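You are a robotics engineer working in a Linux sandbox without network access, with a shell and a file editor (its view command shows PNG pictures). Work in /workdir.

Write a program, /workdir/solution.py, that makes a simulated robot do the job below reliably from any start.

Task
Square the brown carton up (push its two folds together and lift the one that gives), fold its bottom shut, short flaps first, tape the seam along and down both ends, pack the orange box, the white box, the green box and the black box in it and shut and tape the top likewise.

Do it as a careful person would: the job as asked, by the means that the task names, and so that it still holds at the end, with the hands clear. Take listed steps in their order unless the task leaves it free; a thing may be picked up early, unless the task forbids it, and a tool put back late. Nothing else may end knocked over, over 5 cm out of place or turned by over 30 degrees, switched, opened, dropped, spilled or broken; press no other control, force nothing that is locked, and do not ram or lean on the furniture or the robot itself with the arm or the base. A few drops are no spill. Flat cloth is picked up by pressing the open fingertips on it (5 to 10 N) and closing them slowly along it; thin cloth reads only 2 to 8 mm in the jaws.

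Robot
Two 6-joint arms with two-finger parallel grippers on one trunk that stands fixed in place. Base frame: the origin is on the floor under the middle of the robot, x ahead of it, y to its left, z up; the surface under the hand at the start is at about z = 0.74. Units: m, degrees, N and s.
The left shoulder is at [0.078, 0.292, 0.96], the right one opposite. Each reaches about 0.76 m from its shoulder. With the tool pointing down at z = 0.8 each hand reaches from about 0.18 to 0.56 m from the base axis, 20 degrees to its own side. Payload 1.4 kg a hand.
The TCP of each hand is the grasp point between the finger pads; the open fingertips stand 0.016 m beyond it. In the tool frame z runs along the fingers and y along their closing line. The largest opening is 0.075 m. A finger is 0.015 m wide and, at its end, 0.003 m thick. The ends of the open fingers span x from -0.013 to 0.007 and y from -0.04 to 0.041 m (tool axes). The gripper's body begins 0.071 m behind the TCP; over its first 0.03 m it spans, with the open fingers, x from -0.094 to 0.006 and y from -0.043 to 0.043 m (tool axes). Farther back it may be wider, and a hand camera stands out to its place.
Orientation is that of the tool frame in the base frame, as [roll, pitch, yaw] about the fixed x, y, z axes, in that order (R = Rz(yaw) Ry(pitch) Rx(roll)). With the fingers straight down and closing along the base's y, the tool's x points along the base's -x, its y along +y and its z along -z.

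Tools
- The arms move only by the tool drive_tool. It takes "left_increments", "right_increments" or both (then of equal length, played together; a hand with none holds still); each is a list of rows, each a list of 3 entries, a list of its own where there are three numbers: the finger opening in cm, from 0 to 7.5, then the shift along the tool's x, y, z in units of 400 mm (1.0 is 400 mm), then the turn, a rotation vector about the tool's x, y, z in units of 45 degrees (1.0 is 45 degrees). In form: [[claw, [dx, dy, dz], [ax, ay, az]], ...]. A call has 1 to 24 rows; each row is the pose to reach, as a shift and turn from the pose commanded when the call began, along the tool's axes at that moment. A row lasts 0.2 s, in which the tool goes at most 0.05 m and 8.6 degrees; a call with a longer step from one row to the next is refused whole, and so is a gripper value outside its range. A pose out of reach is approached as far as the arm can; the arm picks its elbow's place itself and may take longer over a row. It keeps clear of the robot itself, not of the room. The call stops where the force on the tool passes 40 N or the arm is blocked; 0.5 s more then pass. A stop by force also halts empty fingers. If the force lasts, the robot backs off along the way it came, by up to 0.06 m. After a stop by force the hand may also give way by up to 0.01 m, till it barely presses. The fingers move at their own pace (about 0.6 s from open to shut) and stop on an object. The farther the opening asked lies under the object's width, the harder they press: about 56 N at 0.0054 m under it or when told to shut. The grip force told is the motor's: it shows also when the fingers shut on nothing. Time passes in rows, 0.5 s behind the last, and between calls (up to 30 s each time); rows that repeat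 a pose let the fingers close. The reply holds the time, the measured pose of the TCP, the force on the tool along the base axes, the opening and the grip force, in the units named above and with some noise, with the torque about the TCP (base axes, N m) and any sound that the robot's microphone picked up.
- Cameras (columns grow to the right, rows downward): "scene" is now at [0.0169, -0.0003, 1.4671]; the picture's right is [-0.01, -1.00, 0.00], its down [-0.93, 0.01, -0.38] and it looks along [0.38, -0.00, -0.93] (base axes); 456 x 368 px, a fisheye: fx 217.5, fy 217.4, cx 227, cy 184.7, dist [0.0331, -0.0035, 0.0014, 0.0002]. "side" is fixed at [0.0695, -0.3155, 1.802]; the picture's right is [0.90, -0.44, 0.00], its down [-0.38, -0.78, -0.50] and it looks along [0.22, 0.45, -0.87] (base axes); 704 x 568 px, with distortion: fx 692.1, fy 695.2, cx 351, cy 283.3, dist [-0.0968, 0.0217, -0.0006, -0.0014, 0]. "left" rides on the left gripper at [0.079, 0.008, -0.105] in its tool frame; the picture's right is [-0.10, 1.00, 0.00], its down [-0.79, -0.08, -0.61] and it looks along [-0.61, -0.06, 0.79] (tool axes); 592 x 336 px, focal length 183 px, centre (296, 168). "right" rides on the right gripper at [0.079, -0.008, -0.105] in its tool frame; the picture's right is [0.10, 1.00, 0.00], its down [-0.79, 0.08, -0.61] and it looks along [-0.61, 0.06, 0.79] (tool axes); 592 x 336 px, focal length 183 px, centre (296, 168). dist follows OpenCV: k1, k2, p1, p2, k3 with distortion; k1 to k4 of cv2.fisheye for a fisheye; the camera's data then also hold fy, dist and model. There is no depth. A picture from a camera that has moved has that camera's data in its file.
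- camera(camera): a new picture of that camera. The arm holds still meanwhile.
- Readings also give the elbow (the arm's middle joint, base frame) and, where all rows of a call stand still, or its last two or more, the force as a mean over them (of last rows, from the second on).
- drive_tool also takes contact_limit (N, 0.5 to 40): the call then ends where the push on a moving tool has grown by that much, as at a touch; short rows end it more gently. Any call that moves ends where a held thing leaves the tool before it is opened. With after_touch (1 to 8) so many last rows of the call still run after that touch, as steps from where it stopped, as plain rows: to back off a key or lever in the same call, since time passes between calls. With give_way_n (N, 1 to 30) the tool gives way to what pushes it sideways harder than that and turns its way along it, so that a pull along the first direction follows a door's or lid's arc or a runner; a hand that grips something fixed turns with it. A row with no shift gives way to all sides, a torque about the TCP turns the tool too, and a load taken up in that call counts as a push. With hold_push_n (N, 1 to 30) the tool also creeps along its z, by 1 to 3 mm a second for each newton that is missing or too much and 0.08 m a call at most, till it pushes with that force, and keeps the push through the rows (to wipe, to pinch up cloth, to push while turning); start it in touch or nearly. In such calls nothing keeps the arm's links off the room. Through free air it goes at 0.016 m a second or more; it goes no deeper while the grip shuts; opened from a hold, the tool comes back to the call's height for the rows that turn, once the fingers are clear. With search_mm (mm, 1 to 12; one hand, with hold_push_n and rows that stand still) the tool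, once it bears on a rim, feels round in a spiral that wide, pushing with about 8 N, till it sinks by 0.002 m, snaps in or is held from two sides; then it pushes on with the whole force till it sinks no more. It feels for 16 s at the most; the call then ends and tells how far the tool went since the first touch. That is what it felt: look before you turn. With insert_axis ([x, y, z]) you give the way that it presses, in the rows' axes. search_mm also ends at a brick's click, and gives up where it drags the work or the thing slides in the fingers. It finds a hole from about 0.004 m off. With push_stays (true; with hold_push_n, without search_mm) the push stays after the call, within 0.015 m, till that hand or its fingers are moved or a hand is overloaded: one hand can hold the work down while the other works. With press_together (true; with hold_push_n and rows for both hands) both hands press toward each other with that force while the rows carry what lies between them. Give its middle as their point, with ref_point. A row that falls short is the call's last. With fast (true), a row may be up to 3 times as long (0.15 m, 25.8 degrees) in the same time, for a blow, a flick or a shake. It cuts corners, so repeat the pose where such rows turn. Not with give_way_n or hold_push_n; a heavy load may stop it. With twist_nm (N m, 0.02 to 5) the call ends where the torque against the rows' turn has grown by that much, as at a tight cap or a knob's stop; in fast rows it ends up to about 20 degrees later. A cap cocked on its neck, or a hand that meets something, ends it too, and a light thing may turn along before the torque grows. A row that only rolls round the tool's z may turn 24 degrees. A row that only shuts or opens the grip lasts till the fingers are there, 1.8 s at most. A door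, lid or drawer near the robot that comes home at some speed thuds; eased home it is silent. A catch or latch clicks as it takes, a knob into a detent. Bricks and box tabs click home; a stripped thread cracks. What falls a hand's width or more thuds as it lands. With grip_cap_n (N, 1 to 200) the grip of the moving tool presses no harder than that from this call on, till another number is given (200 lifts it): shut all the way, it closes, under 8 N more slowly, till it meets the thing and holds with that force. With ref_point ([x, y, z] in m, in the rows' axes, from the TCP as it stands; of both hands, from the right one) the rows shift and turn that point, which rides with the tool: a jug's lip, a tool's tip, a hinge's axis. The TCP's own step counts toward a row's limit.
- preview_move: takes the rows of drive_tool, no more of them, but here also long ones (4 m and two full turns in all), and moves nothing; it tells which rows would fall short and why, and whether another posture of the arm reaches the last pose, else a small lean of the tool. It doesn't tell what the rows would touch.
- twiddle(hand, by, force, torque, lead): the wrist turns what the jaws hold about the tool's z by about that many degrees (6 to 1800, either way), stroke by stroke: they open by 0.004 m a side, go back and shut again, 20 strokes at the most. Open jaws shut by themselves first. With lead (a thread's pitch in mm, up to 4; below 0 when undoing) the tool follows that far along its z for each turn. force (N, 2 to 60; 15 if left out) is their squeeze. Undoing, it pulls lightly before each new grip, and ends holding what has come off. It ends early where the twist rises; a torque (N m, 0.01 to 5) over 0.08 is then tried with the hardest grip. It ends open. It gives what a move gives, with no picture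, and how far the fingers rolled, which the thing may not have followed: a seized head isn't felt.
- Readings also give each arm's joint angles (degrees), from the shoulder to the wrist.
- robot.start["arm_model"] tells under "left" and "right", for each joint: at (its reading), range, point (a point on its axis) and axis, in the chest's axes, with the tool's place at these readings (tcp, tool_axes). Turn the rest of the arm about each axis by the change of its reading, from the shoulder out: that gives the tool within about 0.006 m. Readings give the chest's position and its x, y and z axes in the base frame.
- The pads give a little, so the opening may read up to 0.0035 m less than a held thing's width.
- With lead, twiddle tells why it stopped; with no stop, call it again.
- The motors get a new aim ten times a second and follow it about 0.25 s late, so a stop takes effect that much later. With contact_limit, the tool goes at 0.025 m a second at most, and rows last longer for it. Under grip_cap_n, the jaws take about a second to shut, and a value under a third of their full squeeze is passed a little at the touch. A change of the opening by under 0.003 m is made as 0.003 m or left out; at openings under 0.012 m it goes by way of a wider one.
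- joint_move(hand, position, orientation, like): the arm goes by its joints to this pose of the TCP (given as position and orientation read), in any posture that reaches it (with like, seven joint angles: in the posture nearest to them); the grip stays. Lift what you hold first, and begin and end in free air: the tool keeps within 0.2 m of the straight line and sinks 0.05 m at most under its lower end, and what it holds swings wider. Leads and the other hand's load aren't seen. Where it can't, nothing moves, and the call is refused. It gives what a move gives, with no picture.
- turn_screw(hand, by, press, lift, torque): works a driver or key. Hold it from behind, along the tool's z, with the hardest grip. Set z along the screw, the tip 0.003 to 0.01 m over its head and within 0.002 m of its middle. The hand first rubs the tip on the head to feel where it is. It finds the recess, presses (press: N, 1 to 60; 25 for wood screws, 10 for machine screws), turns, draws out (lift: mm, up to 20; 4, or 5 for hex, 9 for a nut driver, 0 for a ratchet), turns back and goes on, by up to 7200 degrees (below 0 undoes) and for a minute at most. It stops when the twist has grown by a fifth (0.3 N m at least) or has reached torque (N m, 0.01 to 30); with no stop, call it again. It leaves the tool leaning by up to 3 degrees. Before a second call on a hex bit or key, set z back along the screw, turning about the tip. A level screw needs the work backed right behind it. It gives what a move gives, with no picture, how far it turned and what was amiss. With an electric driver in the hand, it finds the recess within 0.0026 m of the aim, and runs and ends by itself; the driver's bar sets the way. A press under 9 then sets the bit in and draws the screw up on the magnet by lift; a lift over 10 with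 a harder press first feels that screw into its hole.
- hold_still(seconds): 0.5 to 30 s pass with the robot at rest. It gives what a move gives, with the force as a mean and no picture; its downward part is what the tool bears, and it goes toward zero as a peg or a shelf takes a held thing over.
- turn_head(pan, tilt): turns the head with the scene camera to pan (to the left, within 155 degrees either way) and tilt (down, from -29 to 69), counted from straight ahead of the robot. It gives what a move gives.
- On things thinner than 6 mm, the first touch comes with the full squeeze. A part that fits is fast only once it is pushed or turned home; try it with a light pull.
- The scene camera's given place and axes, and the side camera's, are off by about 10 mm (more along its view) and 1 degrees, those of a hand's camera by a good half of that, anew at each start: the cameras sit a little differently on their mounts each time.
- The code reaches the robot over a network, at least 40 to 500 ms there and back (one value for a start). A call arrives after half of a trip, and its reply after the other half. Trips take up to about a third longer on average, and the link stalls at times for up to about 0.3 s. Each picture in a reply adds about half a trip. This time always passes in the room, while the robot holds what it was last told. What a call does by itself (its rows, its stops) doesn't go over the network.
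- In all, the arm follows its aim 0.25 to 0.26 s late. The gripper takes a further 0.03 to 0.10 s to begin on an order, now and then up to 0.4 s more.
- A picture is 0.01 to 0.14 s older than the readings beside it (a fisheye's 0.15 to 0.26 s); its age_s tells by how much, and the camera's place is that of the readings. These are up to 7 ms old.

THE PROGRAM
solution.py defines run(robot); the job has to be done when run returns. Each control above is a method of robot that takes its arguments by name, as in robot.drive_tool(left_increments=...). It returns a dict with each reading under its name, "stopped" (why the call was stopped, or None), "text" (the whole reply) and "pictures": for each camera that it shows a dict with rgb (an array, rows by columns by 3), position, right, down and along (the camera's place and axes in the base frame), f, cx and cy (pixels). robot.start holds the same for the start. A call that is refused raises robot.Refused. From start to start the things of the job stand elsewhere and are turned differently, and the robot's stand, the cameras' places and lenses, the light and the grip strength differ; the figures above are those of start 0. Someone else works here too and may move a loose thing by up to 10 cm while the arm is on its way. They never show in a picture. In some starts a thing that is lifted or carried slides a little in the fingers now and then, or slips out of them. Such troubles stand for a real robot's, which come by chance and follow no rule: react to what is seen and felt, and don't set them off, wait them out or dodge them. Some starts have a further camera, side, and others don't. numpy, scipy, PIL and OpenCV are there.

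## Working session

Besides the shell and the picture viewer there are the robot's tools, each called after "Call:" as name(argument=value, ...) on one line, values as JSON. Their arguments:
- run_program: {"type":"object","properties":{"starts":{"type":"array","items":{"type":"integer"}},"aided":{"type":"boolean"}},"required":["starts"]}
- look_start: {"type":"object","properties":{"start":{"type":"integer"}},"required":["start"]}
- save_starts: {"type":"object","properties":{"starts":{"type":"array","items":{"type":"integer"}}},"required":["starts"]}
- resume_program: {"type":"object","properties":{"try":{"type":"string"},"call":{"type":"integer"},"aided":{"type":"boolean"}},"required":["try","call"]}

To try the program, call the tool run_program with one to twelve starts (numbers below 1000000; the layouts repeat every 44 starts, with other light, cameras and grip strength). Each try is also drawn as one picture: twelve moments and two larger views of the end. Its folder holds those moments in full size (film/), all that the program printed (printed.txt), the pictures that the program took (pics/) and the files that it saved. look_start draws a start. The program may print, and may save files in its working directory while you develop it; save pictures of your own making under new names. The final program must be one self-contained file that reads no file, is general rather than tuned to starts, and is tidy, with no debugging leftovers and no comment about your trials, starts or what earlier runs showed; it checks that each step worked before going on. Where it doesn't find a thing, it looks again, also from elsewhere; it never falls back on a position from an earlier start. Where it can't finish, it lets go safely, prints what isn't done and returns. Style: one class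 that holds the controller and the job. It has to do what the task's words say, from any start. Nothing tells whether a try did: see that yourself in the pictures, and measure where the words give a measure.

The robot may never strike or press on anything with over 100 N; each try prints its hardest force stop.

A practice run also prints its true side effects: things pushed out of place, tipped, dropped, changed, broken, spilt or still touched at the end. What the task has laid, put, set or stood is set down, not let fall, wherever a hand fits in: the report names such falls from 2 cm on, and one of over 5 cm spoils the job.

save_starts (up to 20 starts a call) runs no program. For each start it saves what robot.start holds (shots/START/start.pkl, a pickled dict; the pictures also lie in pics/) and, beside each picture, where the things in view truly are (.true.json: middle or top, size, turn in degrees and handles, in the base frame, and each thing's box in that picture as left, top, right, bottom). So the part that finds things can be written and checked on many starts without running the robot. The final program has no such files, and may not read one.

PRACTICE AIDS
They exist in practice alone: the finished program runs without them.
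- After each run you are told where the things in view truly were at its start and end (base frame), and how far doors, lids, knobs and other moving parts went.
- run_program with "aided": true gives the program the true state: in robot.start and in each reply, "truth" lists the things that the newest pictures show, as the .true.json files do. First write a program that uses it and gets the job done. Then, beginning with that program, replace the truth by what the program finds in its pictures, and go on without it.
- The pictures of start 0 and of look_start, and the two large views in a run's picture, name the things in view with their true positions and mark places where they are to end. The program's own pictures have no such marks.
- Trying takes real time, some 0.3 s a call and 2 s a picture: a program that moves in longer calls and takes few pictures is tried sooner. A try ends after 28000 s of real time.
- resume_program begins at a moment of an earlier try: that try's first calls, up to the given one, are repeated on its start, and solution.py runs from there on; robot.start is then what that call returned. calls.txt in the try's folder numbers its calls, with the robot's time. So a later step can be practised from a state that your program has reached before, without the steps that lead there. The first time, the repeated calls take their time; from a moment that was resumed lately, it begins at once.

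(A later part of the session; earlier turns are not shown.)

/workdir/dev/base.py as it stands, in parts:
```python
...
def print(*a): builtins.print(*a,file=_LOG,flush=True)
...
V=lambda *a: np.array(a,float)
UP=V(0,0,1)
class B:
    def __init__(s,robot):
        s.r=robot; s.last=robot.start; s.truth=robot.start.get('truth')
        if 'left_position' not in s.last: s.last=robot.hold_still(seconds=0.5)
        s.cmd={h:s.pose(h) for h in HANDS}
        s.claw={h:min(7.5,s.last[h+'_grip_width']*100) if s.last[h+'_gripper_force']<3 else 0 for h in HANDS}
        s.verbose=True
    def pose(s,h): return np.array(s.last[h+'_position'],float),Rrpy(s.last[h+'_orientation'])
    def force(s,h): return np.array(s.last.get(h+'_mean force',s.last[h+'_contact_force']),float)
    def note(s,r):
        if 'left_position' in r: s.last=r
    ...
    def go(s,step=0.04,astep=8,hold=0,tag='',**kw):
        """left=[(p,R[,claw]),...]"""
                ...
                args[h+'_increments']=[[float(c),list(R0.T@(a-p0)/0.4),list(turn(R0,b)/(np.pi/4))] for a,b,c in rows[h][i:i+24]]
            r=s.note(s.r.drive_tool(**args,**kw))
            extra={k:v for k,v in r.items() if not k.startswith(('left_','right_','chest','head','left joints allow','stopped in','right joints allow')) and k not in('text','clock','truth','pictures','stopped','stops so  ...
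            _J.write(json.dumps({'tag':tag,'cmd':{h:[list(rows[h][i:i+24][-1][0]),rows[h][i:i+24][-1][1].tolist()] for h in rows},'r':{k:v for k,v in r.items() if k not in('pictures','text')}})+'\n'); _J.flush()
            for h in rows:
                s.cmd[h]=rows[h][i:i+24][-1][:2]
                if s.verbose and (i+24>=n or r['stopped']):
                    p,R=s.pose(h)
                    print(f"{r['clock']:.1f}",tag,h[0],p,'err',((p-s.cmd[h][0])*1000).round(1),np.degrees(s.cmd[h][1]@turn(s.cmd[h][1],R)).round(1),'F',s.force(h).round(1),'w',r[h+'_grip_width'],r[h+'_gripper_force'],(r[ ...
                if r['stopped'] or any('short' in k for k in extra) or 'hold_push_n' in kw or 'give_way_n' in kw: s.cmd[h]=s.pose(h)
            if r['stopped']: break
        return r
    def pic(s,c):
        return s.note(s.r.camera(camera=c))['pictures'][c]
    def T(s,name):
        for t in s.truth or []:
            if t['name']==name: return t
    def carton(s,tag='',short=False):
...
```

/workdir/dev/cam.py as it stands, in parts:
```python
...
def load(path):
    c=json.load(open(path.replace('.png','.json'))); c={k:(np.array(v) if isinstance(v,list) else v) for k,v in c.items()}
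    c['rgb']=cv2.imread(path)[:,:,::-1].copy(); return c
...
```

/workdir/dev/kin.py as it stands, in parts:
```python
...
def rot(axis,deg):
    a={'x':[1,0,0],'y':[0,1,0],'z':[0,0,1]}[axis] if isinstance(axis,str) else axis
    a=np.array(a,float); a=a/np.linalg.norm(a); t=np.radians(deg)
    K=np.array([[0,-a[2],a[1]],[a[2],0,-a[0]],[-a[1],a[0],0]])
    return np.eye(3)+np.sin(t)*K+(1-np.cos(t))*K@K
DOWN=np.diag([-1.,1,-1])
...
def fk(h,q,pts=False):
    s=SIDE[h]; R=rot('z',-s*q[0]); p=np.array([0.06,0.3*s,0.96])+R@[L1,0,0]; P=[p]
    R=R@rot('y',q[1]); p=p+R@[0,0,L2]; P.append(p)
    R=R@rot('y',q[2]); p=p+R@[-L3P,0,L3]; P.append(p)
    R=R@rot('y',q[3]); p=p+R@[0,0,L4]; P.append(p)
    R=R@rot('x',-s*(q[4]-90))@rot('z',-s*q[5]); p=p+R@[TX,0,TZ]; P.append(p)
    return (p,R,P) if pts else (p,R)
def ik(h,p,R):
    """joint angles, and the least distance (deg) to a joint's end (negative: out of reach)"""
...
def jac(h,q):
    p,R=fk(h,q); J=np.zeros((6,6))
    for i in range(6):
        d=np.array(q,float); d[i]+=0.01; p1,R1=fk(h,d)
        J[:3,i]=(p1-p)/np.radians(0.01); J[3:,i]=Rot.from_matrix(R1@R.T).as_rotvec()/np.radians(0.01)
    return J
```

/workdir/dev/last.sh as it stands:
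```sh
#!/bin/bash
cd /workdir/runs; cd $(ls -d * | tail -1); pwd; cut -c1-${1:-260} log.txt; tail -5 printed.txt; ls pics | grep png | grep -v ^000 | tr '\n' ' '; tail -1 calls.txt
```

```bash
cd /workdir; dev/last.sh 150
```

```text
/workdir/runs/009_start26
3.2  l [0.3669 0.1903 0.8759] err [-4.1  1.3 -0.1] [ 0.   0.9 -0.7] F [-2.4  0.  -0.8] w 0.0 40.3  
3.2  r [ 0.3666 -0.1604  0.8769] err [-4.4  0.6  0.9] [ 0.   0.6 -0.8] F [-2.9 -0.8 -0.5] w 0.0 39.5  
4.6  l [0.3655 0.191  0.7845] err [-5.5  2.   3.5] [ 0.1  1.1 -0.2] F [-0.4 -0.7  0.6] w 0.0 40.3  
4.6  r [ 0.3668 -0.1623  0.785 ] err [-4.2 -1.3  4. ] [-0.2  1.1 -0.4] F [-0.1 -0.1  0.8] w 0.0 39.3  
7.0  l [0.3695 0.1887 0.7551] err [-1.5 -0.3 19.1] [-0.2  0.4 -0.3] F [-1.1  1.6  1.3] w 0.0 40.6 stopped in row 8 (left hand): the force on the tool 
9.4  r [ 0.3686 -0.161   0.7561] err [-2.4 -0.  20.1] [ 0.2  0.5 -0.5] F [1.8 1.7 3.8] w 0.0 39.2 stopped in row 8 (right hand): the force on the tool
  TRUE  back B=0; back T=0; back wall=178[0.374, -0.051, 0.75]; front B=0; front T=0; inside[0.333, 0.078, 0.808] yaw -89.0 tilt None; left B=0; left 
10.8  l [0.3681 0.1887 0.7567] err [-1.4  0.  -1.4] [-0.3  0.2 -0.2] F [ 1.5  1.  -1.1] w 0.0 41.2  
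10.8  r [ 0.3688 -0.1608  0.7573] err [ 0.2  0.2 -2.8] [ 0.2  0.4 -0.4] F [ 0.9  0.6 -1.8] w 0.0 39.4  
12.6  l [0.3711 0.1765 0.7589] err [ 1.6 -0.2  0.8] [-0.5 -0.5 -0.2] F [-2.1  0.8  0.8] w 0.0 40.8  
12.6  r [ 0.3723 -0.1469  0.7609] err [3.7 2.1 0.8] [ 0.5 -0.6  0.3] F [-0.4 -0.4  0.7] w 0.0 39.5  
  TRUE  left wall=2[0.373, 0.109, 0.748] back wall=178[0.374, -0.051, 0.75]
14.2  l [0.3711 0.1729 0.759 ] err [1.6 3.  0.8] [ 0.7 -0.3 -0.1] F [-1.9  1.5  0.8] w 0.0 41.0  
14.2  r [ 0.3687 -0.1446  0.7592] err [ 0.1 -2.4 -1. ] [-0.7 -0.2  0.2] F [ 1.6 -0.1 -1.2] w 0.0 39.4  
  TRUE  left wall=2[0.373, 0.109, 0.748] back wall=178[0.374, -0.051, 0.75]
15.8  l [0.3706 0.1722 0.7582] err [ 1.1  9.1 -0.3] [ 2.6 -0.5 -0.2] F [3.4 3.2 3. ] w 0.0 41.2  
15.8  r [ 0.3691 -0.1438  0.7598] err [ 0.5 -8.4 -0.7] [-2.6 -0.2  0.3] F [-0.3 -2.7 -0.4] w 0.0 39.5  
  TRUE  left wall=2[0.373, 0.109, 0.748] back wall=178[0.374, -0.051, 0.751]
17.4  l [0.3706 0.1717 0.7582] err [ 1.1 15.4 -0.8] [ 4.5 -0.4 -0.2] F [1.5 5.4 2.4] w 0.0 40.6  
17.4  r [ 0.3692 -0.1433  0.7599] err [  0.6 -14.7  -1.1] [-4.5 -0.2  0.4] F [-0.2 -4.7  0. ] w 0.0 39.3  
  TRUE  left wall=2[0.373, 0.109, 0.748] back wall=178[0.374, -0.051, 0.751]
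18.9  l [0.3702 0.171  0.7585] err [ 0.7 21.4 -1.2] [ 6.3 -0.4 -0.4] F [0.4 6.4 2. ] w 0.0 40.5  
18.9  r [ 0.3675 -0.1429  0.7593] err [ -1.1 -21.   -2.4] [-6.3 -0.   0.4] F [ 1.  -5.4 -0.3] w 0.0 39.0  
  TRUE  left wall=2[0.372, 0.108, 0.748] back wall=178[0.373, -0.052, 0.75]
20.6  l [0.3703 0.1705 0.7582] err [ 0.8 27.7 -2.4] [ 8.2 -0.5 -0.5] F [3.3 7.9 4.2] w 0.0 40.4  
20.6  r [ 0.3672 -0.1425  0.7589] err [ -1.4 -27.4  -3.7] [-8.  -0.3  0.4] F [ 0.  -8.2  1.3] w 0.0 38.9  
  TRUE  left wall=2[0.372, 0.108, 0.748] back wall=178[0.373, -0.052, 0.75]
007_side.png 017_side.png 14 20.8 s camera
```

```bash
cd /workdir; head -2 runs/007_start33/calls.txt; tail -2 runs/007_start33/calls.txt; python3 - <<'E'
s=open('dev/base.py').read()
s=s.replace("class B:\n    def __init__(s,robot):\n        s.r=robot;","""import pickle,base64
class Proxy:
    def __init__(p,robot,owner): p.robot=robot; p.owner=owner; p.n=RESUME['n'] if RESUME else 0; p.f=open('states.pkl','wb'); p.Refused=robot.Refused; p.start=robot.start
    def dump(p):
        pickle.dump({'n':p.n,'vars':{k:v for k,v in vars(p.owner).items() if k not in('r','robot','last','truth')}},p.f); p.f.flush()
    def __getattr__(p,name):
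        def call(**kw):
            p.dump(); p.n+=1
            return getattr(p.robot,name)(**kw)
        return call
RESUME=pickle.loads(base64.b64decode(RESUME_B64)) if RESUME_B64 else None
class B:
    def __init__(s,robot):
        s.r=Proxy(robot,s);""")
s=s.replace("        if 'left_position' not in s.last: s.last=robot.hold_still(seconds=0.5)\n","        if 'left_position' not in s.last: s.last=s.r.hold_still(seconds=0.5)\n")
s=s.replace("        s.verbose=True\n","        s.verbose=True\n        if RESUME: vars(s).update(RESUME['vars'])\n        global CUR; CUR=s\n")
s=s.replace("""print(f"{r['clock']:.1f}",tag""","""print(f"#{s.r.n}",tag""")
open('dev/base.py','w').write(s)
E
cat > dev/mk.sh <<'E'
#!/bin/bash
# usage: mk.sh [run call] < body (defines main(b))
cd /workdir
python3 - "$@" > /tmp/res.py <<'P'
import sys,pickle,base64,glob
b=''
if len(sys.argv)>2:
    d=glob.glob(f'/workdir/runs/{int(sys.argv[1]):03d}_*')[0]; f=open(d+'/states.pkl','rb'); got=None
    try:
        while True:
            x=pickle.load(f)
            if x['n']==int(sys.argv[2]): got=x
    except EOFError: pass
    assert got; b=base64.b64encode(pickle.dumps(got)).decode()
print('RESUME_B64=%r'%b)
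P
cat /tmp/res.py dev/kin.py dev/base.py - > solution.py
cat >> solution.py <<'P'
def run(robot):
    b=B(robot)
    try: main(b)
    finally: b.r.dump()
P
E
cat > dev/fitk.py <<'E'
import json,glob,sys
from kin import *
D=[];T=[]
for f in sys.argv[1:]:
  for l in open(f):
    j=json.loads(l); r=j['r']
    if r['stopped']: continue
    for h,(p,R) in j['cmd'].items():
        qc=ik(h,p,np.array(R))[0]; qm=np.array(r[h+'_joint angles'])[[0,1,3,4,5,6]]
        W=np.r_[r.get(h+'_mean force',r[h+'_contact_force']),r[h+'_wrist_torque']]
        D.append(qm-qc); T.append(jac(h,qm).T@W)
D=np.array(D);T=np.array(T)
for i in range(6):
    k=np.sum(D[:,i]*T[:,i])/np.sum(T[:,i]**2); print(i,'deg/Nm',round(k,2),'K',round(57.3/k,1),'res',np.std(D[:,i]-k*T[:,i]).round(2),'max',abs(D[:,i]).max().round(1))
E
dev/mk.sh <<'E'
def main(b):
    b.r.turn_head(pan=0,tilt=65)
    x=0.373; yl=0.174; yr=-0.146
    RL=DOWN; RR=DOWN
    tip=lambda p,R:(np.array(p)-R@[-0.002,0,0.016],R)
    b.go(left=tip([x,yl+0.015,0.86],RL)+(0,),right=tip([x,yr-0.015,0.86],RR)+(0,))
    b.go(left=tip([x,yl+0.015,0.765],RL),right=tip([x,yr-0.015,0.765],RR))
    b.go(left=tip([x,yl+0.015,0.72],RL),contact_limit=5,step=0.005)
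    b.go(right=tip([x,yr-0.015,0.72],RR),contact_limit=5,step=0.005)
    b.pic('side'); b.carton()
    pl=b.cmd['left'][0]+V(0,0,0.003); pr=b.cmd['right'][0]+V(0,0,0.004)
    b.go(left=(pl,RL),right=(pr,RR))
    pl=pl+V(0,-0.012,0); pr=pr+V(0,0.012,0)
    b.go(left=(pl,RL),right=(pr,RR))
    k=8
    w=V(0,0,0.1663)
    A=rot('x',-k); Bm=rot('x',k)
    pl=pl+w-A@w+V(0,-0.0005*k,0); pr=pr+w-Bm@w+V(0,0.0005*k,0)
    b.go(left=(pl,A@RL),right=(pr,Bm@RR),step=0.005,hold=2)
    for a in (4,8,12,16,22,30):
        t=np.radians(a)
        b.go(right=(pr+0.13*V(0,1-np.cos(t),np.sin(t)),Bm@RR),step=0.005,hold=2)
        b.carton(short=True)
    b.pic('side')
E
```

```text
1 2.7 s drive_tool
2 4.2 s joint_move
38 53.6 s camera
39 54.9 s drive_tool
```

Call:
run_program(starts=[26], aided=true)

```text
start 26: the program ran to its end; ended at 25 s after 16 calls; force stops 0; side effects: ct carton right is still touched; ct carton back is still touched; ct carton left is still touched; picture: runs/010_start26/film.png
truly, at the start (base frame, m): orange box middle [0.62, -0.148, 0.757], turned 109.0 degrees; brown carton inside top [0.333, 0.078, 0.808], turned -89.0 degrees; white box middle [0.574, 0.067, 0.757], turned -93.0 degrees; green box middle [0.615, 0.157, 0.757], turned -96.0 degrees; black box middle [0.54, 0.18, 0.757], turned -93.0 degrees; brown carton back bottom flap middle [0.295, -0.052, 0.75], turned to 0.0 degrees (shut 90.0, open 0.0); brown carton back wall middle [0.374, -0.051, 0.75], turned to 178.0 degrees (shut 90.0, open 0.0); brown carton front bottom flap middle [0.294, 0.078, 0.742], turned to 0.0 degrees (shut 90.0, open 0.0); brown carton left bottom flap middle [0.298, 0.108, 0.748], turned to 0.0 degrees (shut 90.0, open 0.0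); red tape gun middle [0.409, 0.329, 0.769], turned 10.0 degrees; brown carton back top flap middle [0.453, -0.051, 0.75], turned to 0.0 degrees (shut 90.0, open 0.0); brown carton left wall middle [0.373, 0.109, 0.748], turned to 2.0 degrees (shut 90.0, open 0.0); brown carton left top flap middle [0.447, 0.109, 0.748], turned to 0.0 degrees (shut 90.0, open 0.0); brown carton front top flap middle [0.452, 0.079, 0.742], turned to 0.0 degrees (shut 90.0, open 0.0); white guide roller middle [0.405, 0.485, 0.762], turned -90.0 degrees; roll hub middle [0.29, 0.505, 0.756], turned -90.0 degrees
truly, at the end (base frame, m): orange box middle [0.62, -0.148, 0.757], turned 109.0 degrees; brown carton inside top [0.33, 0.094, 0.826], turned -91.0 degrees; white box middle [0.574, 0.067, 0.757], turned -93.0 degrees; green box middle [0.615, 0.157, 0.757], turned -96.0 degrees; black box middle [0.54, 0.18, 0.757], turned -93.0 degrees; brown carton left wall middle [0.37, 0.111, 0.761], turned to 2.0 degrees (shut 90.0, open 0.0); brown carton right wall middle [0.367, -0.076, 0.794], turned to 2.0 degrees (shut 90.0, open 0.0); brown carton left bottom flap middle [0.295, 0.112, 0.761], turned to 0.0 degrees (shut 90.0, open 0.0); brown carton back wall middle [0.367, -0.045, 0.794], turned to 178.0 degrees (shut 90.0, open 0.0); brown carton left top flap middle [0.445, 0.11, 0.761], turned to 0.0 degrees (shut 90.0, open 0.0); brown carton right bottom flap middle [0.292, -0.075, 0.794], turned to -0.0 degrees (shut 90.0, open 0.0); brown carton front bottom flap middle [0.291, 0.082, 0.76], turned to 0.0 degrees (shut 90.0, open 0.0); brown carton back bottom flap middle [0.289, -0.044, 0.794], turned to 0.0 degrees (shut 90.0, open 0.0); brown carton front top flap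 middle [0.448, 0.079, 0.76], turned to 0.0 degrees (shut 90.0, open 0.0); brown carton back top flap middle [0.446, -0.047, 0.794], turned to 0.0 degrees (shut 90.0, open 0.0); red tape gun middle [0.409, 0.329, 0.769], turned 10.0 degrees
truly, parts that move: brown carton back bottom flap turns from 90 (shut) to 0 (open) degrees: 0 at the start, 0 to 0 on the way, 0 at the end; brown carton back wall turns from 90 (shut) to 0 (open) degrees: 178 at the start, 178 to 178 on the way, 178 at the end; brown carton front bottom flap turns from 90 (shut) to 0 (open) degrees: 0 at the start, 0 to 0 on the way, 0 at the end; brown carton left bottom flap turns from 90 (shut) to 0 (open) degrees: 0 at the start, 0 to 0 on the way, 0 at the end; brown carton back top flap turns from 90 (shut) to 0 (open) degrees: 0 at the start, 0 to 0 on the way, 0 at the end; brown carton left wall turns from 90 (shut) to 0 (open) degrees: 2 at the start, 2 to 2 on the way, 2 at the end; brown carton left top flap turns from 90 (shut) to 0 (open) degrees: 0 at the start, 0 to 0 on the way, 0 at the end; brown carton front top flap turns from 90 (shut) to 0 (open) degrees: 0 at the start, 0 to 0 on the way, 0 at the end
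```

```bash
cd /workdir; dev/last.sh 150 | tail -17; cd dev; python3 fitk.py ../runs/*/calls.jsonl
```

```text
#8  l [0.3698 0.176  0.7585] err [ 0.3 -0.7  0.4] [-0.6 -0.5 -0.3] F [-2.1  1.8  0. ] w 0.0 41.0  
#8  r [ 0.3725 -0.1482  0.76  ] err [ 3.9  0.8 -0.1] [ 0.5 -0.6  0.5] F [ 0.1 -0.7  0.2] w 0.0 39.8  
#9  l [0.371  0.1708 0.7583] err [ 1.5 21.2 -1.4] [ 6.  -1.  -0.4] F [3.8 6.  5.6] w 0.0 40.6  
#9  r [ 0.3696 -0.143   0.7596] err [  1.  -21.1  -2.1] [-6.1 -0.6  0.4] F [ 1.4 -6.4  1.2] w 0.0 39.4  
#10  r [ 0.3692 -0.1429  0.7661] err [  0.6 -21.4  -4.7] [-6.1 -0.4  0.4] F [ 0.4 -5.9 -1.5] w 0.0 39.0  
  TRUE  left wall=2[0.373, 0.108, 0.749] back wall=178[0.373, -0.052, 0.754]
#11  r [ 0.3679 -0.1425  0.7758] err [ -0.7 -21.9  -4. ] [-6.  -0.3  0.6] F [ 0.7 -7.1 -1.7] w 0.0 39.4  
  TRUE  left wall=2[0.372, 0.108, 0.751] back wall=178[0.372, -0.051, 0.761]
#12  r [ 0.3676 -0.1417  0.7834] err [ -1.  -22.7  -5.3] [-6.1 -0.2  0.7] F [ 0.6 -6.6 -1.6] w 0.0 39.2  
  TRUE  left wall=2[0.372, 0.109, 0.753] back wall=178[0.372, -0.051, 0.767]
#13  r [ 0.3658 -0.1401  0.7925] err [ -2.8 -23.3  -5.1] [-6.3  0.2  1.1] F [ 0.4 -8.6 -1.1] w 0.0 39.1  
  TRUE  left wall=2[0.371, 0.109, 0.754] back wall=178[0.37, -0.05, 0.773]
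#14  r [ 0.3644 -0.1379  0.8063] err [ -4.2 -25.5  -4.1] [-6.5  0.4  1.4] F [ 0.7 -9.3 -0.5] w 0.0 39.4  
  TRUE  left wall=2[0.371, 0.11, 0.757] back wall=178[0.369, -0.048, 0.782]
#15  r [ 0.3619 -0.1334  0.8228] err [ -6.7 -29.   -3.9] [-7.5  0.8  1.7] F [ 0.5 -9.8  0.2] w 0.0 39.6  
  TRUE  left wall=2[0.37, 0.111, 0.76] back wall=178[0.367, -0.045, 0.794]
007_side.png 019_side.png 16 24.8 s camera
0 deg/Nm 0.18 K 322.8 res 0.09 max 0.6
1 deg/Nm 0.2 K 291.2 res 0.32 max 0.7
2 deg/Nm 0.12 K 491.2 res 0.31 max 0.6
3 deg/Nm 2.25 K 25.4 res 1.08 max 3.4
4 deg/Nm 4.67 K 12.3 res 0.68 max 7.8
5 deg/Nm 5.32 K 10.8 res 0.34 max 2.4
```

```bash
cd /workdir; dev/mk.sh 10 16 <<'E'
def main(b):
    pl,RL=b.cmd['left']; pr,RR=b.cmd['right']
    w=V(0,0,0.1663)
    for k in range(2,16,2):
        A=rot('x',-k); Bm=rot('x',k)
        b.go(left=(pl+RL@V(0,0,0.1663)*-1+A@RL@V(0,0,0.1663)+V(0,-0.0004*k,0),A@RL),right=(pr-RR@V(0,0,0.1663)+Bm@RR@V(0,0,0.1663)+V(0,0.0004*k,0),Bm@RR),step=0.005,hold=2)
        b.carton(short=True)
        if b.T('brown carton left wall')['now']>25: break
    b.pic('side')
E
```

```text
(no output)
```

Call:
resume_program(try="010_start26", call=16, aided=true)

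```text
start 26: the program ran to its end; ended at 37 s after 8 calls; force stops 0; side effects: ct carton right is still touched; ct carton back is still touched; ct carton left is still touched; picture: runs/011_start26/film.png
truly, at the start (base frame, m): orange box middle [0.62, -0.148, 0.757], turned 109.0 degrees; brown carton inside top [0.333, 0.078, 0.808], turned -89.0 degrees; white box middle [0.574, 0.067, 0.757], turned -93.0 degrees; green box middle [0.615, 0.157, 0.757], turned -96.0 degrees; black box middle [0.54, 0.18, 0.757], turned -93.0 degrees; brown carton back bottom flap middle [0.295, -0.052, 0.75], turned to 0.0 degrees (shut 90.0, open 0.0); brown carton back wall middle [0.374, -0.051, 0.75], turned to 178.0 degrees (shut 90.0, open 0.0); brown carton front bottom flap middle [0.294, 0.078, 0.742], turned to 0.0 degrees (shut 90.0, open 0.0); brown carton left bottom flap middle [0.298, 0.108, 0.748], turned to 0.0 degrees (shut 90.0, open 0.0); red tape gun middle [0.409, 0.329, 0.769], turned 10.0 degrees; brown carton back top flap middle [0.453, -0.051, 0.75], turned to 0.0 degrees (shut 90.0, open 0.0); brown carton left wall middle [0.373, 0.109, 0.748], turned to 2.0 degrees (shut 90.0, open 0.0); brown carton left top flap middle [0.447, 0.109, 0.748], turned to 0.0 degrees (shut 90.0, open 0.0); brown carton front top flap middle [0.452, 0.079, 0.742], turned to 0.0 degrees (shut 90.0, open 0.0); white guide roller middle [0.405, 0.485, 0.762], turned -90.0 degrees; roll hub middle [0.29, 0.505, 0.756], turned -90.0 degrees
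truly, at the end (base frame, m): orange box middle [0.62, -0.148, 0.757], turned 109.0 degrees; brown carton inside top [0.327, 0.095, 0.826], turned -92.0 degrees; white box middle [0.574, 0.067, 0.757], turned -93.0 degrees; green box middle [0.615, 0.157, 0.757], turned -96.0 degrees; black box middle [0.54, 0.18, 0.757], turned -93.0 degrees; brown carton left wall middle [0.367, 0.112, 0.76], turned to 2.0 degrees (shut 90.0, open 0.0); brown carton right wall middle [0.361, -0.076, 0.794], turned to 2.0 degrees (shut 90.0, open 0.0); brown carton left bottom flap middle [0.292, 0.114, 0.76], turned to 0.0 degrees (shut 90.0, open 0.0); brown carton back wall middle [0.362, -0.045, 0.794], turned to 178.0 degrees (shut 90.0, open 0.0); brown carton left top flap middle [0.442, 0.109, 0.76], turned to 0.0 degrees (shut 90.0, open 0.0); brown carton right bottom flap middle [0.286, -0.073, 0.794], turned to -0.0 degrees (shut 90.0, open 0.0); brown carton front bottom flap middle [0.287, 0.083, 0.76], turned to 0.0 degrees (shut 90.0, open 0.0); brown carton back bottom flap middle [0.283, -0.042, 0.794], turned to 0.0 degrees (shut 90.0, open 0.0); brown carton front top flap middle [0.445, 0.078, 0.76], turned to 0.0 degrees (shut 90.0, open 0.0); brown carton back top flap middle [0.441, -0.047, 0.794], turned to 0.0 degrees (shut 90.0, open 0.0); red tape gun middle [0.409, 0.329, 0.769], turned 10.0 degrees
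truly, parts that move: brown carton back bottom flap turns from 90 (shut) to 0 (open) degrees: 0 at the start, 0 to 0 on the way, 0 at the end; brown carton back wall turns from 90 (shut) to 0 (open) degrees: 178 at the start, 178 to 178 on the way, 178 at the end; brown carton front bottom flap turns from 90 (shut) to 0 (open) degrees: 0 at the start, 0 to 0 on the way, 0 at the end; brown carton left bottom flap turns from 90 (shut) to 0 (open) degrees: 0 at the start, 0 to 0 on the way, 0 at the end; brown carton back top flap turns from 90 (shut) to 0 (open) degrees: 0 at the start, 0 to 0 on the way, 0 at the end; brown carton left wall turns from 90 (shut) to 0 (open) degrees: 2 at the start, 2 to 2 on the way, 2 at the end; brown carton left top flap turns from 90 (shut) to 0 (open) degrees: 0 at the start, 0 to 0 on the way, 0 at the end; brown carton front top flap turns from 90 (shut) to 0 (open) degrees: 0 at the start, 0 to 0 on the way, 0 at the end
```

```bash
cd /workdir; dev/last.sh 150 | tail -27
```

```text
/workdir/runs/011_start26
#17  l [0.3697 0.1712 0.758 ] err [ 0.2 28.2 -2.6] [ 8.  -0.9 -0.9] F [2.5 9.7 1.9] w 0.0 41.1  
#17  r [ 0.3623 -0.1331  0.8232] err [ -6.3 -35.2  -4.4] [-9.4  0.8  1.6] F [  0.3 -10.6   0.9] w 0.0 39.0  
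  TRUE  left wall=2[0.37, 0.111, 0.761] back wall=178[0.368, -0.045, 0.795]
#18  l [0.3694 0.1707 0.758 ] err [-0.1 34.2 -3.7] [ 9.9 -1.1 -0.9] F [ 4.2 10.6  4.2] w 0.0 40.1  
#18  r [ 0.3616 -0.1324  0.8235] err [ -7.  -41.   -5.2] [-11.2   0.8   1.6] F [  3.  -10.4   1.5] w 0.0 38.9  
  TRUE  left wall=2[0.37, 0.111, 0.761] back wall=178[0.367, -0.045, 0.795]
#19  l [0.3693 0.1706 0.7579] err [-0.2 40.5 -5.1] [11.7 -1.  -0.9] F [ 1.9 12.7  3.7] w 0.0 41.1  
#19  r [ 0.3603 -0.132   0.8233] err [ -8.3 -47.   -6.7] [-13.    0.8   1.7] F [  3.1 -12.    1.6] w 0.0 39.2  
  TRUE  left wall=2[0.369, 0.111, 0.761] back wall=178[0.366, -0.045, 0.795]
#20  l [0.3687 0.1695 0.7578] err [-0.8 45.8 -6.7] [13.6 -1.  -1. ] F [ 3.  15.   5.7] w 0.0 40.4  
#20  r [ 0.3589 -0.1315  0.8231] err [ -9.7 -53.   -8.4] [-14.8   1.    1.7] F [  3.  -14.    2.1] w 0.0 39.1  
  TRUE  left wall=2[0.369, 0.111, 0.76] back wall=178[0.365, -0.045, 0.795]
#21  l [0.3685 0.1695 0.7578] err [-1.  52.2 -8.4] [15.4 -1.1 -1.2] F [ 4.5 15.6  7.4] w 0.0 40.6  
#21  r [ 0.3574 -0.1311  0.8226] err [-11.2 -58.9 -10.6] [-16.4   0.9   1.7] F [ -0.8 -17.2   2.9] w 0.0 38.6  
  TRUE  left wall=2[0.368, 0.111, 0.76] back wall=178[0.364, -0.045, 0.794]
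#22  l [0.368  0.1691 0.7578] err [ -1.5  58.1 -10.3] [17.  -1.4 -1.1] F [ 4.9 18.   8.7] w 0.0 40.1  
#22  r [ 0.3567 -0.1305  0.8229] err [-11.9 -64.6 -12.2] [-18.2   1.1   1.7] F [  1.3 -18.3   3.4] w 0.0 39.3  
  TRUE  left wall=2[0.368, 0.111, 0.76] back wall=178[0.363, -0.045, 0.794]
#23  l [0.3679 0.1683 0.7578] err [ -1.6  63.5 -12.4] [18.8 -1.5 -1.3] F [ 4.8 19.6  8. ] w 0.0 40.3  
#23  r [ 0.3553 -0.1298  0.8226] err [-13.3 -70.1 -14.6] [-19.9   0.9   1.8] F [  2.6 -19.7   3.5] w 0.0 39.4  
  TRUE  left wall=2[0.367, 0.112, 0.76] back wall=178[0.362, -0.045, 0.794]
020_side.png 030_side.png 24 36.4 s camera
```

```bash
cd /workdir/dev; python3 fitk.py ../runs/011*/calls.jsonl ../runs/010*/calls.jsonl; python3 - <<'E'
import json
from kin import *
for f in ['../runs/011_start26/calls.jsonl']:
  for l in list(open(f))[::2]:
    j=json.loads(l); r=j['r']
    for h,(p,R) in j['cmd'].items():
        qc=ik(h,p,np.array(R))[0]; qm=np.array(r[h+'_joint angles'])[[0,1,3,4,5,6]]
        W=np.r_[r.get(h+'_mean force',r[h+'_contact_force']),r[h+'_wrist_torque']]
        print(h[0],(qm-qc).round(1),(jac(h,qm).T@W).round(2),W[3:])
E
```

```text
0 deg/Nm 0.17 K 328.3 res 0.08 max 1.1
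1 deg/Nm 0.14 K 422.7 res 0.28 max 0.7
2 deg/Nm 0.16 K 361.9 res 0.23 max 0.6
3 deg/Nm 4.96 K 11.6 res 1.77 max 10.0
4 deg/Nm 4.94 K 11.6 res 0.67 max 17.8
5 deg/Nm 5.85 K 9.8 res 0.37 max 4.4
l [-0.5 -0.2  0.2  2.1  7.8 -1.8] [-3.38 -0.45  0.04  0.26  1.74 -0.38] [ 0.11 -0.05  0.05]
r [-0.7  0.2  0.1  4.6  8.1 -2.5] [-3.32  0.27  1.34  1.04  1.71 -0.41] [-0.1  -0.07 -0.06]
l [-0.7 -0.2  0.1  3.4 11.2 -2.3] [-4.27 -0.72  0.39  0.67  2.24 -0.48] [ 0.19 -0.12  0.08]
r [-0.8  0.3  0.1  6.4 11.2 -3.1] [-4.22 -0.16  0.6   0.66  2.19 -0.42] [-0.2  -0.08 -0.11]
l [-0.9  0.  -0.2  5.  14.6 -3.2] [-5.48 -2.08 -0.68  0.53  2.88 -0.59] [ 0.34 -0.07  0.09]
r [-1.   0.1  0.5  8.  14.1 -3.6] [-5.15  0.2   2.42  2.09  2.75 -0.61] [-0.28 -0.11 -0.14]
l [-1.1 -0.3  0.2  5.9 17.8 -4.1] [-6.82 -2.08 -0.37  0.78  3.5  -0.7 ] [ 0.34 -0.08  0.16]
r [-1.1  0.2  0.4 10.  17.1 -4.4] [-6.44 -0.22  1.67  1.68  3.37 -0.69] [-0.32 -0.1  -0.17]
```

```bash
cd /workdir
cat >> dev/kin.py <<'E'
GIVE=np.array([0.17,0.17,0.17,5.05,5.05,5.05])
def loaded(h,p,R,F,at=(0,0,0.016)):
    """command that leaves the tool at (p,R) while it exerts F at tool point `at`"""
    q=ik(h,p,R)[0]; F=np.asarray(F,float)
    return fk(h,q+GIVE*(jac(h,q).T@np.r_[F,np.cross(R@np.asarray(at),F)]))
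E
dev/mk.sh <<'E'
def main(b):
    b.r.turn_head(pan=0,tilt=65); b.verbose=False
    x=0.373; yl=0.174; yr=-0.146
    tip=lambda p,R:(np.array(p)-R@[-0.002,0,0.016],R)
    b.go(left=tip([x,yl+0.015,0.86],DOWN)+(0,),right=tip([x,yr-0.015,0.86],DOWN)+(0,))
    b.pic('side')
    for ll,lr in [(25,25),(25,0),(0,0),(-15,-15)]:
        t=b.T('brown carton back wall'); x=t['centre'][0]; yr=t['centre'][1]-0.095; yl=yr+0.32
        RL=rot('x',-ll)@DOWN; RR=rot('x',lr)@DOWN
        b.go(left=tip([x,yl+0.015,0.77],RL),right=tip([x,yr-0.015,0.77],RR))
        b.go(left=tip([x,yl+0.015,0.72],RL),contact_limit=5,step=0.005)
        b.go(right=tip([x,yr-0.015,0.72],RR),contact_limit=5,step=0.005)
        zl=(b.pose('left')[0]+RL@[-0.002,0,0.016])[2]; zr=(b.pose('right')[0]+RR@[-0.002,0,0.016])[2]
        print('lean',ll,lr,zl,zr)
        b.go(left=tip([x,yl+0.015,zl+0.003],RL),right=tip([x,yr-0.015,zr+0.004],RR))
        b.go(left=tip([x,yl+0.003,zl+0.002],RL),right=tip([x,yr-0.003,zr+0.003],RR))
        b.verbose=True
        def push(F,up=0):
            b.go(left=loaded('left',*tip([x,yl+0.003-F*0.00025,zl+0.002],RL),[0,-F,-F*up/0.32]),right=loaded('right',*tip([x,yr-0.003+F*0.00025+up*up/0.64,zr+0.003+up],RR),[0,F,F*up/0.32]),step=0.008,astep=3,hold=2)
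            b.carton(short=True)
            return b.T('brown carton left wall')['now']>4
        for F,up in [(12,0),(22,0),(30,0),(30,0.03)]:
            if push(F,up): 
                b.pic('side'); return
        b.verbose=False
        push(8,0.03); push(8,0); push(0,0)
        b.go(left=tip([x,yl+0.015,zl+0.003],RL),right=tip([x,yr-0.015,zr+0.004],RR))
        b.go(left=tip([x,yl+0.015,0.77],RL),right=tip([x,yr-0.015,0.77],RR))
E
```

```text
(no output)
```

Call:
run_program(starts=[26], aided=true)

```text
start 26: the program ran to its end; ended at 21 s after 13 calls; force stops 0; side effects: ct carton right is still touched; ct carton left is still touched; picture: runs/012_start26/film.png
truly, at the start (base frame, m): orange box middle [0.62, -0.148, 0.757], turned 109.0 degrees; brown carton inside top [0.333, 0.078, 0.808], turned -89.0 degrees; white box middle [0.574, 0.067, 0.757], turned -93.0 degrees; green box middle [0.615, 0.157, 0.757], turned -96.0 degrees; black box middle [0.54, 0.18, 0.757], turned -93.0 degrees; brown carton back bottom flap middle [0.295, -0.052, 0.75], turned to 0.0 degrees (shut 90.0, open 0.0); brown carton back wall middle [0.374, -0.051, 0.75], turned to 178.0 degrees (shut 90.0, open 0.0); brown carton front bottom flap middle [0.294, 0.078, 0.742], turned to 0.0 degrees (shut 90.0, open 0.0); brown carton left bottom flap middle [0.298, 0.108, 0.748], turned to 0.0 degrees (shut 90.0, open 0.0); red tape gun middle [0.409, 0.329, 0.769], turned 10.0 degrees; brown carton back top flap middle [0.453, -0.051, 0.75], turned to 0.0 degrees (shut 90.0, open 0.0); brown carton left wall middle [0.373, 0.109, 0.748], turned to 2.0 degrees (shut 90.0, open 0.0); brown carton left top flap middle [0.447, 0.109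, 0.748], turned to 0.0 degrees (shut 90.0, open 0.0); brown carton front top flap middle [0.452, 0.079, 0.742], turned to 0.0 degrees (shut 90.0, open 0.0); white guide roller middle [0.405, 0.485, 0.762], turned -90.0 degrees; roll hub middle [0.29, 0.505, 0.756], turned -90.0 degrees
truly, at the end (base frame, m): orange box middle [0.62, -0.148, 0.757], turned 109.0 degrees; brown carton inside top [0.34, 0.077, 0.809], turned -89.0 degrees; white box middle [0.574, 0.067, 0.757], turned -93.0 degrees; green box middle [0.615, 0.157, 0.757], turned -96.0 degrees; black box middle [0.54, 0.18, 0.757], turned -93.0 degrees; brown carton left wall middle [0.379, 0.111, 0.764], turned to 16.7 degrees (shut 90.0, open 0.0); brown carton right wall middle [0.382, -0.081, 0.76], turned to 16.7 degrees (shut 90.0, open 0.0); brown carton left bottom flap middle [0.304, 0.11, 0.764], turned to 0.0 degrees (shut 90.0, open 0.0); brown carton back wall middle [0.381, -0.047, 0.783], turned to 163.3 degrees (shut 90.0, open 0.0); brown carton left top flap middle [0.454, 0.112, 0.764], turned to 0.0 degrees (shut 90.0, open 0.0); brown carton right bottom flap middle [0.307, -0.081, 0.76], turned to -0.0 degrees (shut 90.0, open 0.0); brown carton front bottom flap middle [0.301, 0.076, 0.742], turned to 0.1 degrees (shut 90.0, open 0.0); brown carton back bottom flap middle [0.302, -0.048, 0.783], turned to 0.0 degrees (shut 90.0, open 0.0); brown carton back top flap middle [0.46, -0.046, 0.783], turned to 0.0 degrees (shut 90.0, open 0.0); brown carton front top flap middle [0.458, 0.078, 0.742], turned to 0.0 degrees (shut 90.0, open 0.0); red tape gun middle [0.409, 0.329, 0.769], turned 10.0 degrees
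truly, parts that move: brown carton back bottom flap turns from 90 (shut) to 0 (open) degrees: 0 at the start, 0 to 0 on the way, 0 at the end; brown carton back wall turns from 90 (shut) to 0 (open) degrees: 178 at the start, 163.3 to 178 on the way, 163.3 at the end; brown carton front bottom flap turns from 90 (shut) to 0 (open) degrees: 0 at the start, 0 to 0.1 on the way, 0.1 at the end; brown carton left bottom flap turns from 90 (shut) to 0 (open) degrees: 0 at the start, 0 to 0 on the way, 0 at the end; brown carton back top flap turns from 90 (shut) to 0 (open) degrees: 0 at the start, 0 to 0 on the way, 0 at the end; brown carton left wall turns from 90 (shut) to 0 (open) degrees: 2 at the start, 2 to 16.7 on the way, 16.7 at the end; brown carton left top flap turns from 90 (shut) to 0 (open) degrees: 0 at the start, 0 to 0 on the way, 0 at the end; brown carton front top flap turns from 90 (shut) to 0 (open) degrees: 0 at the start, 0 to 0 on the way, 0 at the end
```

```bash
cd /workdir; dev/last.sh 150 | sed 's/err.*F/F/; s/ w 0.*//'
```

```text
/workdir/runs/012_start26
lean 25 25 0.7381990754074136 0.7398990754074135
#9  l [0.3718 0.176  0.7566] F [ 0.9 11.  -1. ]
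#9  r [ 0.3746 -0.1486  0.76  ] F [ -0.9 -11.2  -0.1]
  TRUE  left wall=2[0.375, 0.108, 0.748] back wall=178[0.376, -0.052, 0.751]
#10  l [0.3721 0.1733 0.7567] F [-0.1 22.9 -1.2]
#10  r [ 0.3767 -0.1454  0.7609] F [ -1.  -23.1   0.3]
  TRUE  left wall=2[0.375, 0.108, 0.748] back wall=178[0.378, -0.052, 0.751]
#11  l [0.3747 0.1708 0.7582] F [-0.5 33.1  0.5]
#11  r [ 0.3782 -0.1431  0.7615] F [  0.9 -33.3   0. ]
  TRUE  left wall=2[0.378, 0.108, 0.749] back wall=178[0.38, -0.052, 0.751]
#12  l [0.3751 0.1706 0.7571] F [-2.6 31.8  0.2]
#12  r [ 0.3803 -0.1385  0.7938] F [  1.3 -30.7   4.1]
  TRUE  left wall=17[0.379, 0.111, 0.764] back wall=163[0.381, -0.047, 0.783]
003_side.png 016_side.png 13 20.9 s camera
```

```bash
cd /workdir; dev/mk.sh 12 13 <<'E'
def main(b):
    x=0.378; yl=0.174; yr=-0.146; zl=0.738; zr=0.740
    tip=lambda p,R:(np.array(p)-R@[-0.002,0,0.016],R)
    RL=rot('x',-25)@DOWN; RR=rot('x',25)@DOWN
    def arc(a,F,ll=25,lr=25):
        t=np.radians(a); RL=rot('x',-ll)@DOWN; RR=rot('x',lr)@DOWN
        b.go(left=loaded('left',*tip([x,yl+0.003-F*0.00025,zl+0.002],RL),[0,-F,-1]),right=loaded('right',*tip([x,yr-0.003+F*0.00025+0.13*(1-np.cos(t)),zr+0.003+0.13*np.sin(t)-0.004],RR),[0,F,F*0.13*np.sin(t)/(0.19+0.13*np.cos(t))]),step=0.008,astep=3,hold=2)
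        b.carton(a,short=True)
    for a,F in [(17,15),(17,8),(25,8),(35,5),(45,4),(60,3),(75,3),(90,3)]: arc(a,F)
    b.pic('side')
    p,R=b.cmd['right']
    for d in (0.02,0.04,0.07):
        b.go(right=(p+V(0,-d,0),R),step=0.005,hold=2); b.carton(short=True)
    b.r.hold_still(seconds=5); b.pic('side'); b.carton()
E
```

```text
(no output)
```

Call:
resume_program(try="012_start26", call=13, aided=true)

```text
start 26: the program ran to its end; ended at 50 s after 14 calls; force stops 0; side effects: ct carton left is still touched; picture: runs/013_start26/film.png
truly, at the start (base frame, m): orange box middle [0.62, -0.148, 0.757], turned 109.0 degrees; brown carton inside top [0.333, 0.078, 0.808], turned -89.0 degrees; white box middle [0.574, 0.067, 0.757], turned -93.0 degrees; green box middle [0.615, 0.157, 0.757], turned -96.0 degrees; black box middle [0.54, 0.18, 0.757], turned -93.0 degrees; brown carton back bottom flap middle [0.295, -0.052, 0.75], turned to 0.0 degrees (shut 90.0, open 0.0); brown carton back wall middle [0.374, -0.051, 0.75], turned to 178.0 degrees (shut 90.0, open 0.0); brown carton front bottom flap middle [0.294, 0.078, 0.742], turned to 0.0 degrees (shut 90.0, open 0.0); brown carton left bottom flap middle [0.298, 0.108, 0.748], turned to 0.0 degrees (shut 90.0, open 0.0); red tape gun middle [0.409, 0.329, 0.769], turned 10.0 degrees; brown carton back top flap middle [0.453, -0.051, 0.75], turned to 0.0 degrees (shut 90.0, open 0.0); brown carton left wall middle [0.373, 0.109, 0.748], turned to 2.0 degrees (shut 90.0, open 0.0); brown carton left top flap middle [0.447, 0.109, 0.748], turned to 0.0 degrees (shut 90.0, open 0.0); brown carton front top flap middle [0.452, 0.079, 0.742], turned to 0.0 degrees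 (shut 90.0, open 0.0); white guide roller middle [0.405, 0.485, 0.762], turned -90.0 degrees; roll hub middle [0.29, 0.505, 0.756], turned -90.0 degrees
truly, at the end (base frame, m): orange box middle [0.62, -0.148, 0.757], turned 109.0 degrees; brown carton inside top [0.342, 0.076, 0.808], turned -89.0 degrees; white box middle [0.574, 0.067, 0.757], turned -93.0 degrees; green box middle [0.615, 0.157, 0.757], turned -96.0 degrees; black box middle [0.54, 0.18, 0.757], turned -93.0 degrees; brown carton left wall middle [0.381, 0.123, 0.787], turned to 39.6 degrees (shut 90.0, open 0.0); brown carton back wall middle [0.383, -0.023, 0.828], turned to 140.4 degrees (shut 90.0, open 0.0); brown carton left bottom flap middle [0.306, 0.122, 0.787], turned to 0.0 degrees (shut 90.0, open 0.0); brown carton left top flap middle [0.456, 0.124, 0.786], turned to 1.4 degrees (shut 90.0, open 0.0); brown carton right wall middle [0.383, -0.069, 0.784], turned to 39.6 degrees (shut 90.0, open 0.0); brown carton back bottom flap middle [0.304, -0.024, 0.828], turned to 0.0 degrees (shut 90.0, open 0.0); brown carton back top flap middle [0.462, -0.022, 0.828], turned to 0.0 degrees (shut 90.0, open 0.0); brown carton right bottom flap middle [0.308, -0.07, 0.784], turned to -0.0 degrees (shut 90.0, open 0.0); brown carton right top flap middle [0.458, -0.068, 0.784], turned to -0.0 degrees (shut 90.0, open 0.0); brown carton front bottom flap middle [0.303, 0.076, 0.742], turned to 0.1 degrees (shut 90.0, open 0.0); brown carton front top flap middle [0.46, 0.078, 0.742], turned to 0.1 degrees (shut 90.0, open 0.0)
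truly, parts that move: brown carton back bottom flap turns from 90 (shut) to 0 (open) degrees: 0 at the start, 0 to 0 on the way, 0 at the end; brown carton back wall turns from 90 (shut) to 0 (open) degrees: 178 at the start, 89.9 to 178 on the way, 140.4 at the end; brown carton front bottom flap turns from 90 (shut) to 0 (open) degrees: 0 at the start, 0 to 0.1 on the way, 0.1 at the end; brown carton left bottom flap turns from 90 (shut) to 0 (open) degrees: 0 at the start, 0 to 0 on the way, 0 at the end; brown carton back top flap turns from 90 (shut) to 0 (open) degrees: 0 at the start, 0 to 0 on the way, 0 at the end; brown carton left wall turns from 90 (shut) to 0 (open) degrees: 2 at the start, 2 to 90.1 on the way, 39.6 at the end; brown carton left top flap turns from 90 (shut) to 0 (open) degrees: 0 at the start, 0 to 1.9 on the way, 1.4 at the end; brown carton front top flap turns from 90 (shut) to 0 (open) degrees: 0 at the start, 0 to 0.1 on the way, 0.1 at the end
```

```bash
cd /workdir; dev/last.sh 250 | sed 's/err.*F/F/; s/ w 0.*//'
```

```text
/workdir/runs/013_start26
#14  l [0.3779 0.1754 0.7569] F [-2.2 16.2 -0.5]
#14  r [ 0.3793 -0.1405  0.797 ] F [ -0.4 -18.5   3.4]
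  TRUE 17 left wall=18[0.381, 0.112, 0.767] back wall=162[0.381, -0.046, 0.786]
#15  l [0.3778 0.1779 0.7562] F [ 0.5  7.2 -1.2]
#15  r [ 0.3793 -0.1426  0.7962] F [-2.  -8.3  1.8]
  TRUE 17 left wall=18[0.38, 0.112, 0.766] back wall=162[0.381, -0.045, 0.786]
#16  l [0.3777 0.1787 0.7557] F [ 1.3  7.6 -1.6]
#16  r [ 0.3803 -0.1365  0.8101] F [ 0.5 -8.8 -0.3]
  TRUE 25 left wall=24[0.381, 0.116, 0.772] back wall=156[0.381, -0.04, 0.798]
#17  l [0.3779 0.1802 0.7549] F [ 1.6  4.9 -0. ]
#17  r [ 0.3794 -0.1266  0.8286] F [ 0.4 -5.  -0.8]
  TRUE 35 left wall=33[0.38, 0.121, 0.781] back wall=147[0.381, -0.029, 0.817]
#18  l [0.3787 0.1818 0.7545] F [-1.4  4.2 -0.6]
#18  r [ 0.378  -0.1127  0.8458] F [ 1.2 -4.  -0.2]
  TRUE 45 left wall=43[0.381, 0.129, 0.789] back wall=137[0.38, -0.015, 0.834]
#19  l [0.3785 0.183  0.7536] F [-2.4  2.9  1.8]
#19  r [ 0.3781 -0.086   0.867 ] F [ 0.5 -4.3  1.9]
  TRUE 60 left wall=57[0.381, 0.143, 0.799] back wall=123[0.38, 0.011, 0.855]
#20  l [0.3783 0.1833 0.7531] F [-1.7  2.7 -0.6]
#20  r [ 0.3785 -0.0509  0.8833] F [-2.9 -3.4  1.5]
  TRUE 75 left wall=74[0.381, 0.16, 0.807] back wall=106[0.38, 0.046, 0.871]
#21  l [0.3785 0.1835 0.753 ] F [-1.   2.5 -0.2]
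#21  r [ 0.3777 -0.0162  0.8893] F [-2.5 -3.7  1.9]
  TRUE 90 left wall=90[0.381, 0.177, 0.81] back wall=90[0.38, 0.08, 0.876]
#23  r [ 0.3785 -0.0339  0.8883] F [2.8 0.4 1.3]
  TRUE  left wall=83[0.381, 0.169, 0.809] right wall=83[0.38, -0.025, 0.808] back wall=97[0.38, 0.064, 0.875]
#24  r [ 0.3798 -0.0537  0.8868] F [ 2.9  0.6 -0.3]
  TRUE  left wall=74[0.381, 0.158, 0.808] right wall=74[0.381, -0.035, 0.808] back wall=106[0.381, 0.045, 0.872]
#25  r [ 0.3811 -0.0828  0.8877] F [ 2.6  1.  -0.2]
  TRUE  left wall=40[0.381, 0.123, 0.787] back wall=140[0.383, -0.023, 0.828] right wall=40[0.383, -0.069, 0.784]
  TRUE  back B=0; back T=0; back wall=140[0.383, -0.023, 0.828]; front B=0; front T=0; inside[0.342, 0.076, 0.808] yaw -89.0 tilt None; left B=0; left T=1; left wall=40[0.381, 0.123, 0.787]; right B=-0
017_side.png 029_side.png 036_side.png 27 49.5 s camera
```

```bash
cd /workdir
dev/mk.sh 13 21 <<'E'
def main(b):
    x=0.378; yl=0.174; yr=-0.146; zl=0.738; zr=0.740
    tip=lambda p,R:(np.array(p)-R@[-0.002,0,0.016],R)
    b.pic('side'); b.verbose=False
    p,R=b.cmd['left']
    # left finger presses on top while the right one changes place
    RR=rot('x',25)@DOWN
    yh=-0.017
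    def top(a,F,d=0.012,dz=0,Fh=0):
        t=np.radians(a)
        return loaded('right',*tip([x,yh-0.13*np.cos(t)+d,0.7435+0.13*np.sin(t)+0.004+dz],RR),[0,Fh,-F])
    pr,_=b.cmd['right']
    b.go(right=[(pr+V(0,-0.03,0),RR)],step=0.01)
    b.go(right=[(pr+V(0,-0.07,0),RR)],step=0.01)
    b.carton(short=True)
    a0=b.T('brown carton left wall')['now']
    b.go(right=[(pr+V(0,-0.11,-0.03),RR)],step=0.02); b.carton(short=True)
    a0=b.T('brown carton left wall')['now']
    b.go(right=[top(a0,0,dz=0.03,d=-0.02),top(a0,0,dz=0.02),top(a0,0,dz=0.0)],step=0.01)
    b.verbose=True
    b.go(right=[top(a,2,Fh=4,dz=-0.002) for a in np.arange(a0,91,10)],step=0.008,hold=2); b.carton(short=True)
    b.go(right=top(90,6,Fh=2.5,dz=-0.003),step=0.005,hold=2); b.carton(short=True)
    b.go(left=[(p+V(0,0.02,0.02),R),(p+V(0,0.1,0.2),R)]); b.carton(short=True)
    for goal,wait in [(125,0.5),(125,15),(135,0.5),(145,0.5)]:
        b.go(right=[top(a,5,Fh=2.0 if a<115 else 1,dz=-0.003) for a in np.arange(95,goal+1,10)],step=0.008,hold=2); b.r.hold_still(seconds=wait); b.carton(f'goal {goal}',short=True)
        b.go(right=[top(a,4,Fh=1,dz=-0.003) for a in np.arange(goal,89,-10)]+[top(90,3,dz=-0.003)],step=0.008,hold=2); b.carton(short=True)
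        b.go(right=top(90,0,dz=0.015),step=0.005,hold=5); b.carton('free',short=True)
        a=b.T('brown carton left wall')['now']
        b.go(right=[top(a,0,dz=0.015),top(a,3,dz=-0.002),top(90,6,Fh=1,dz=-0.003)],step=0.005,hold=2)
    b.go(right=top(90,0,dz=0.03),step=0.005,hold=5)
    b.r.hold_still(seconds=20); b.pic('side'); b.carton()
E
```

```text
(no output)
```

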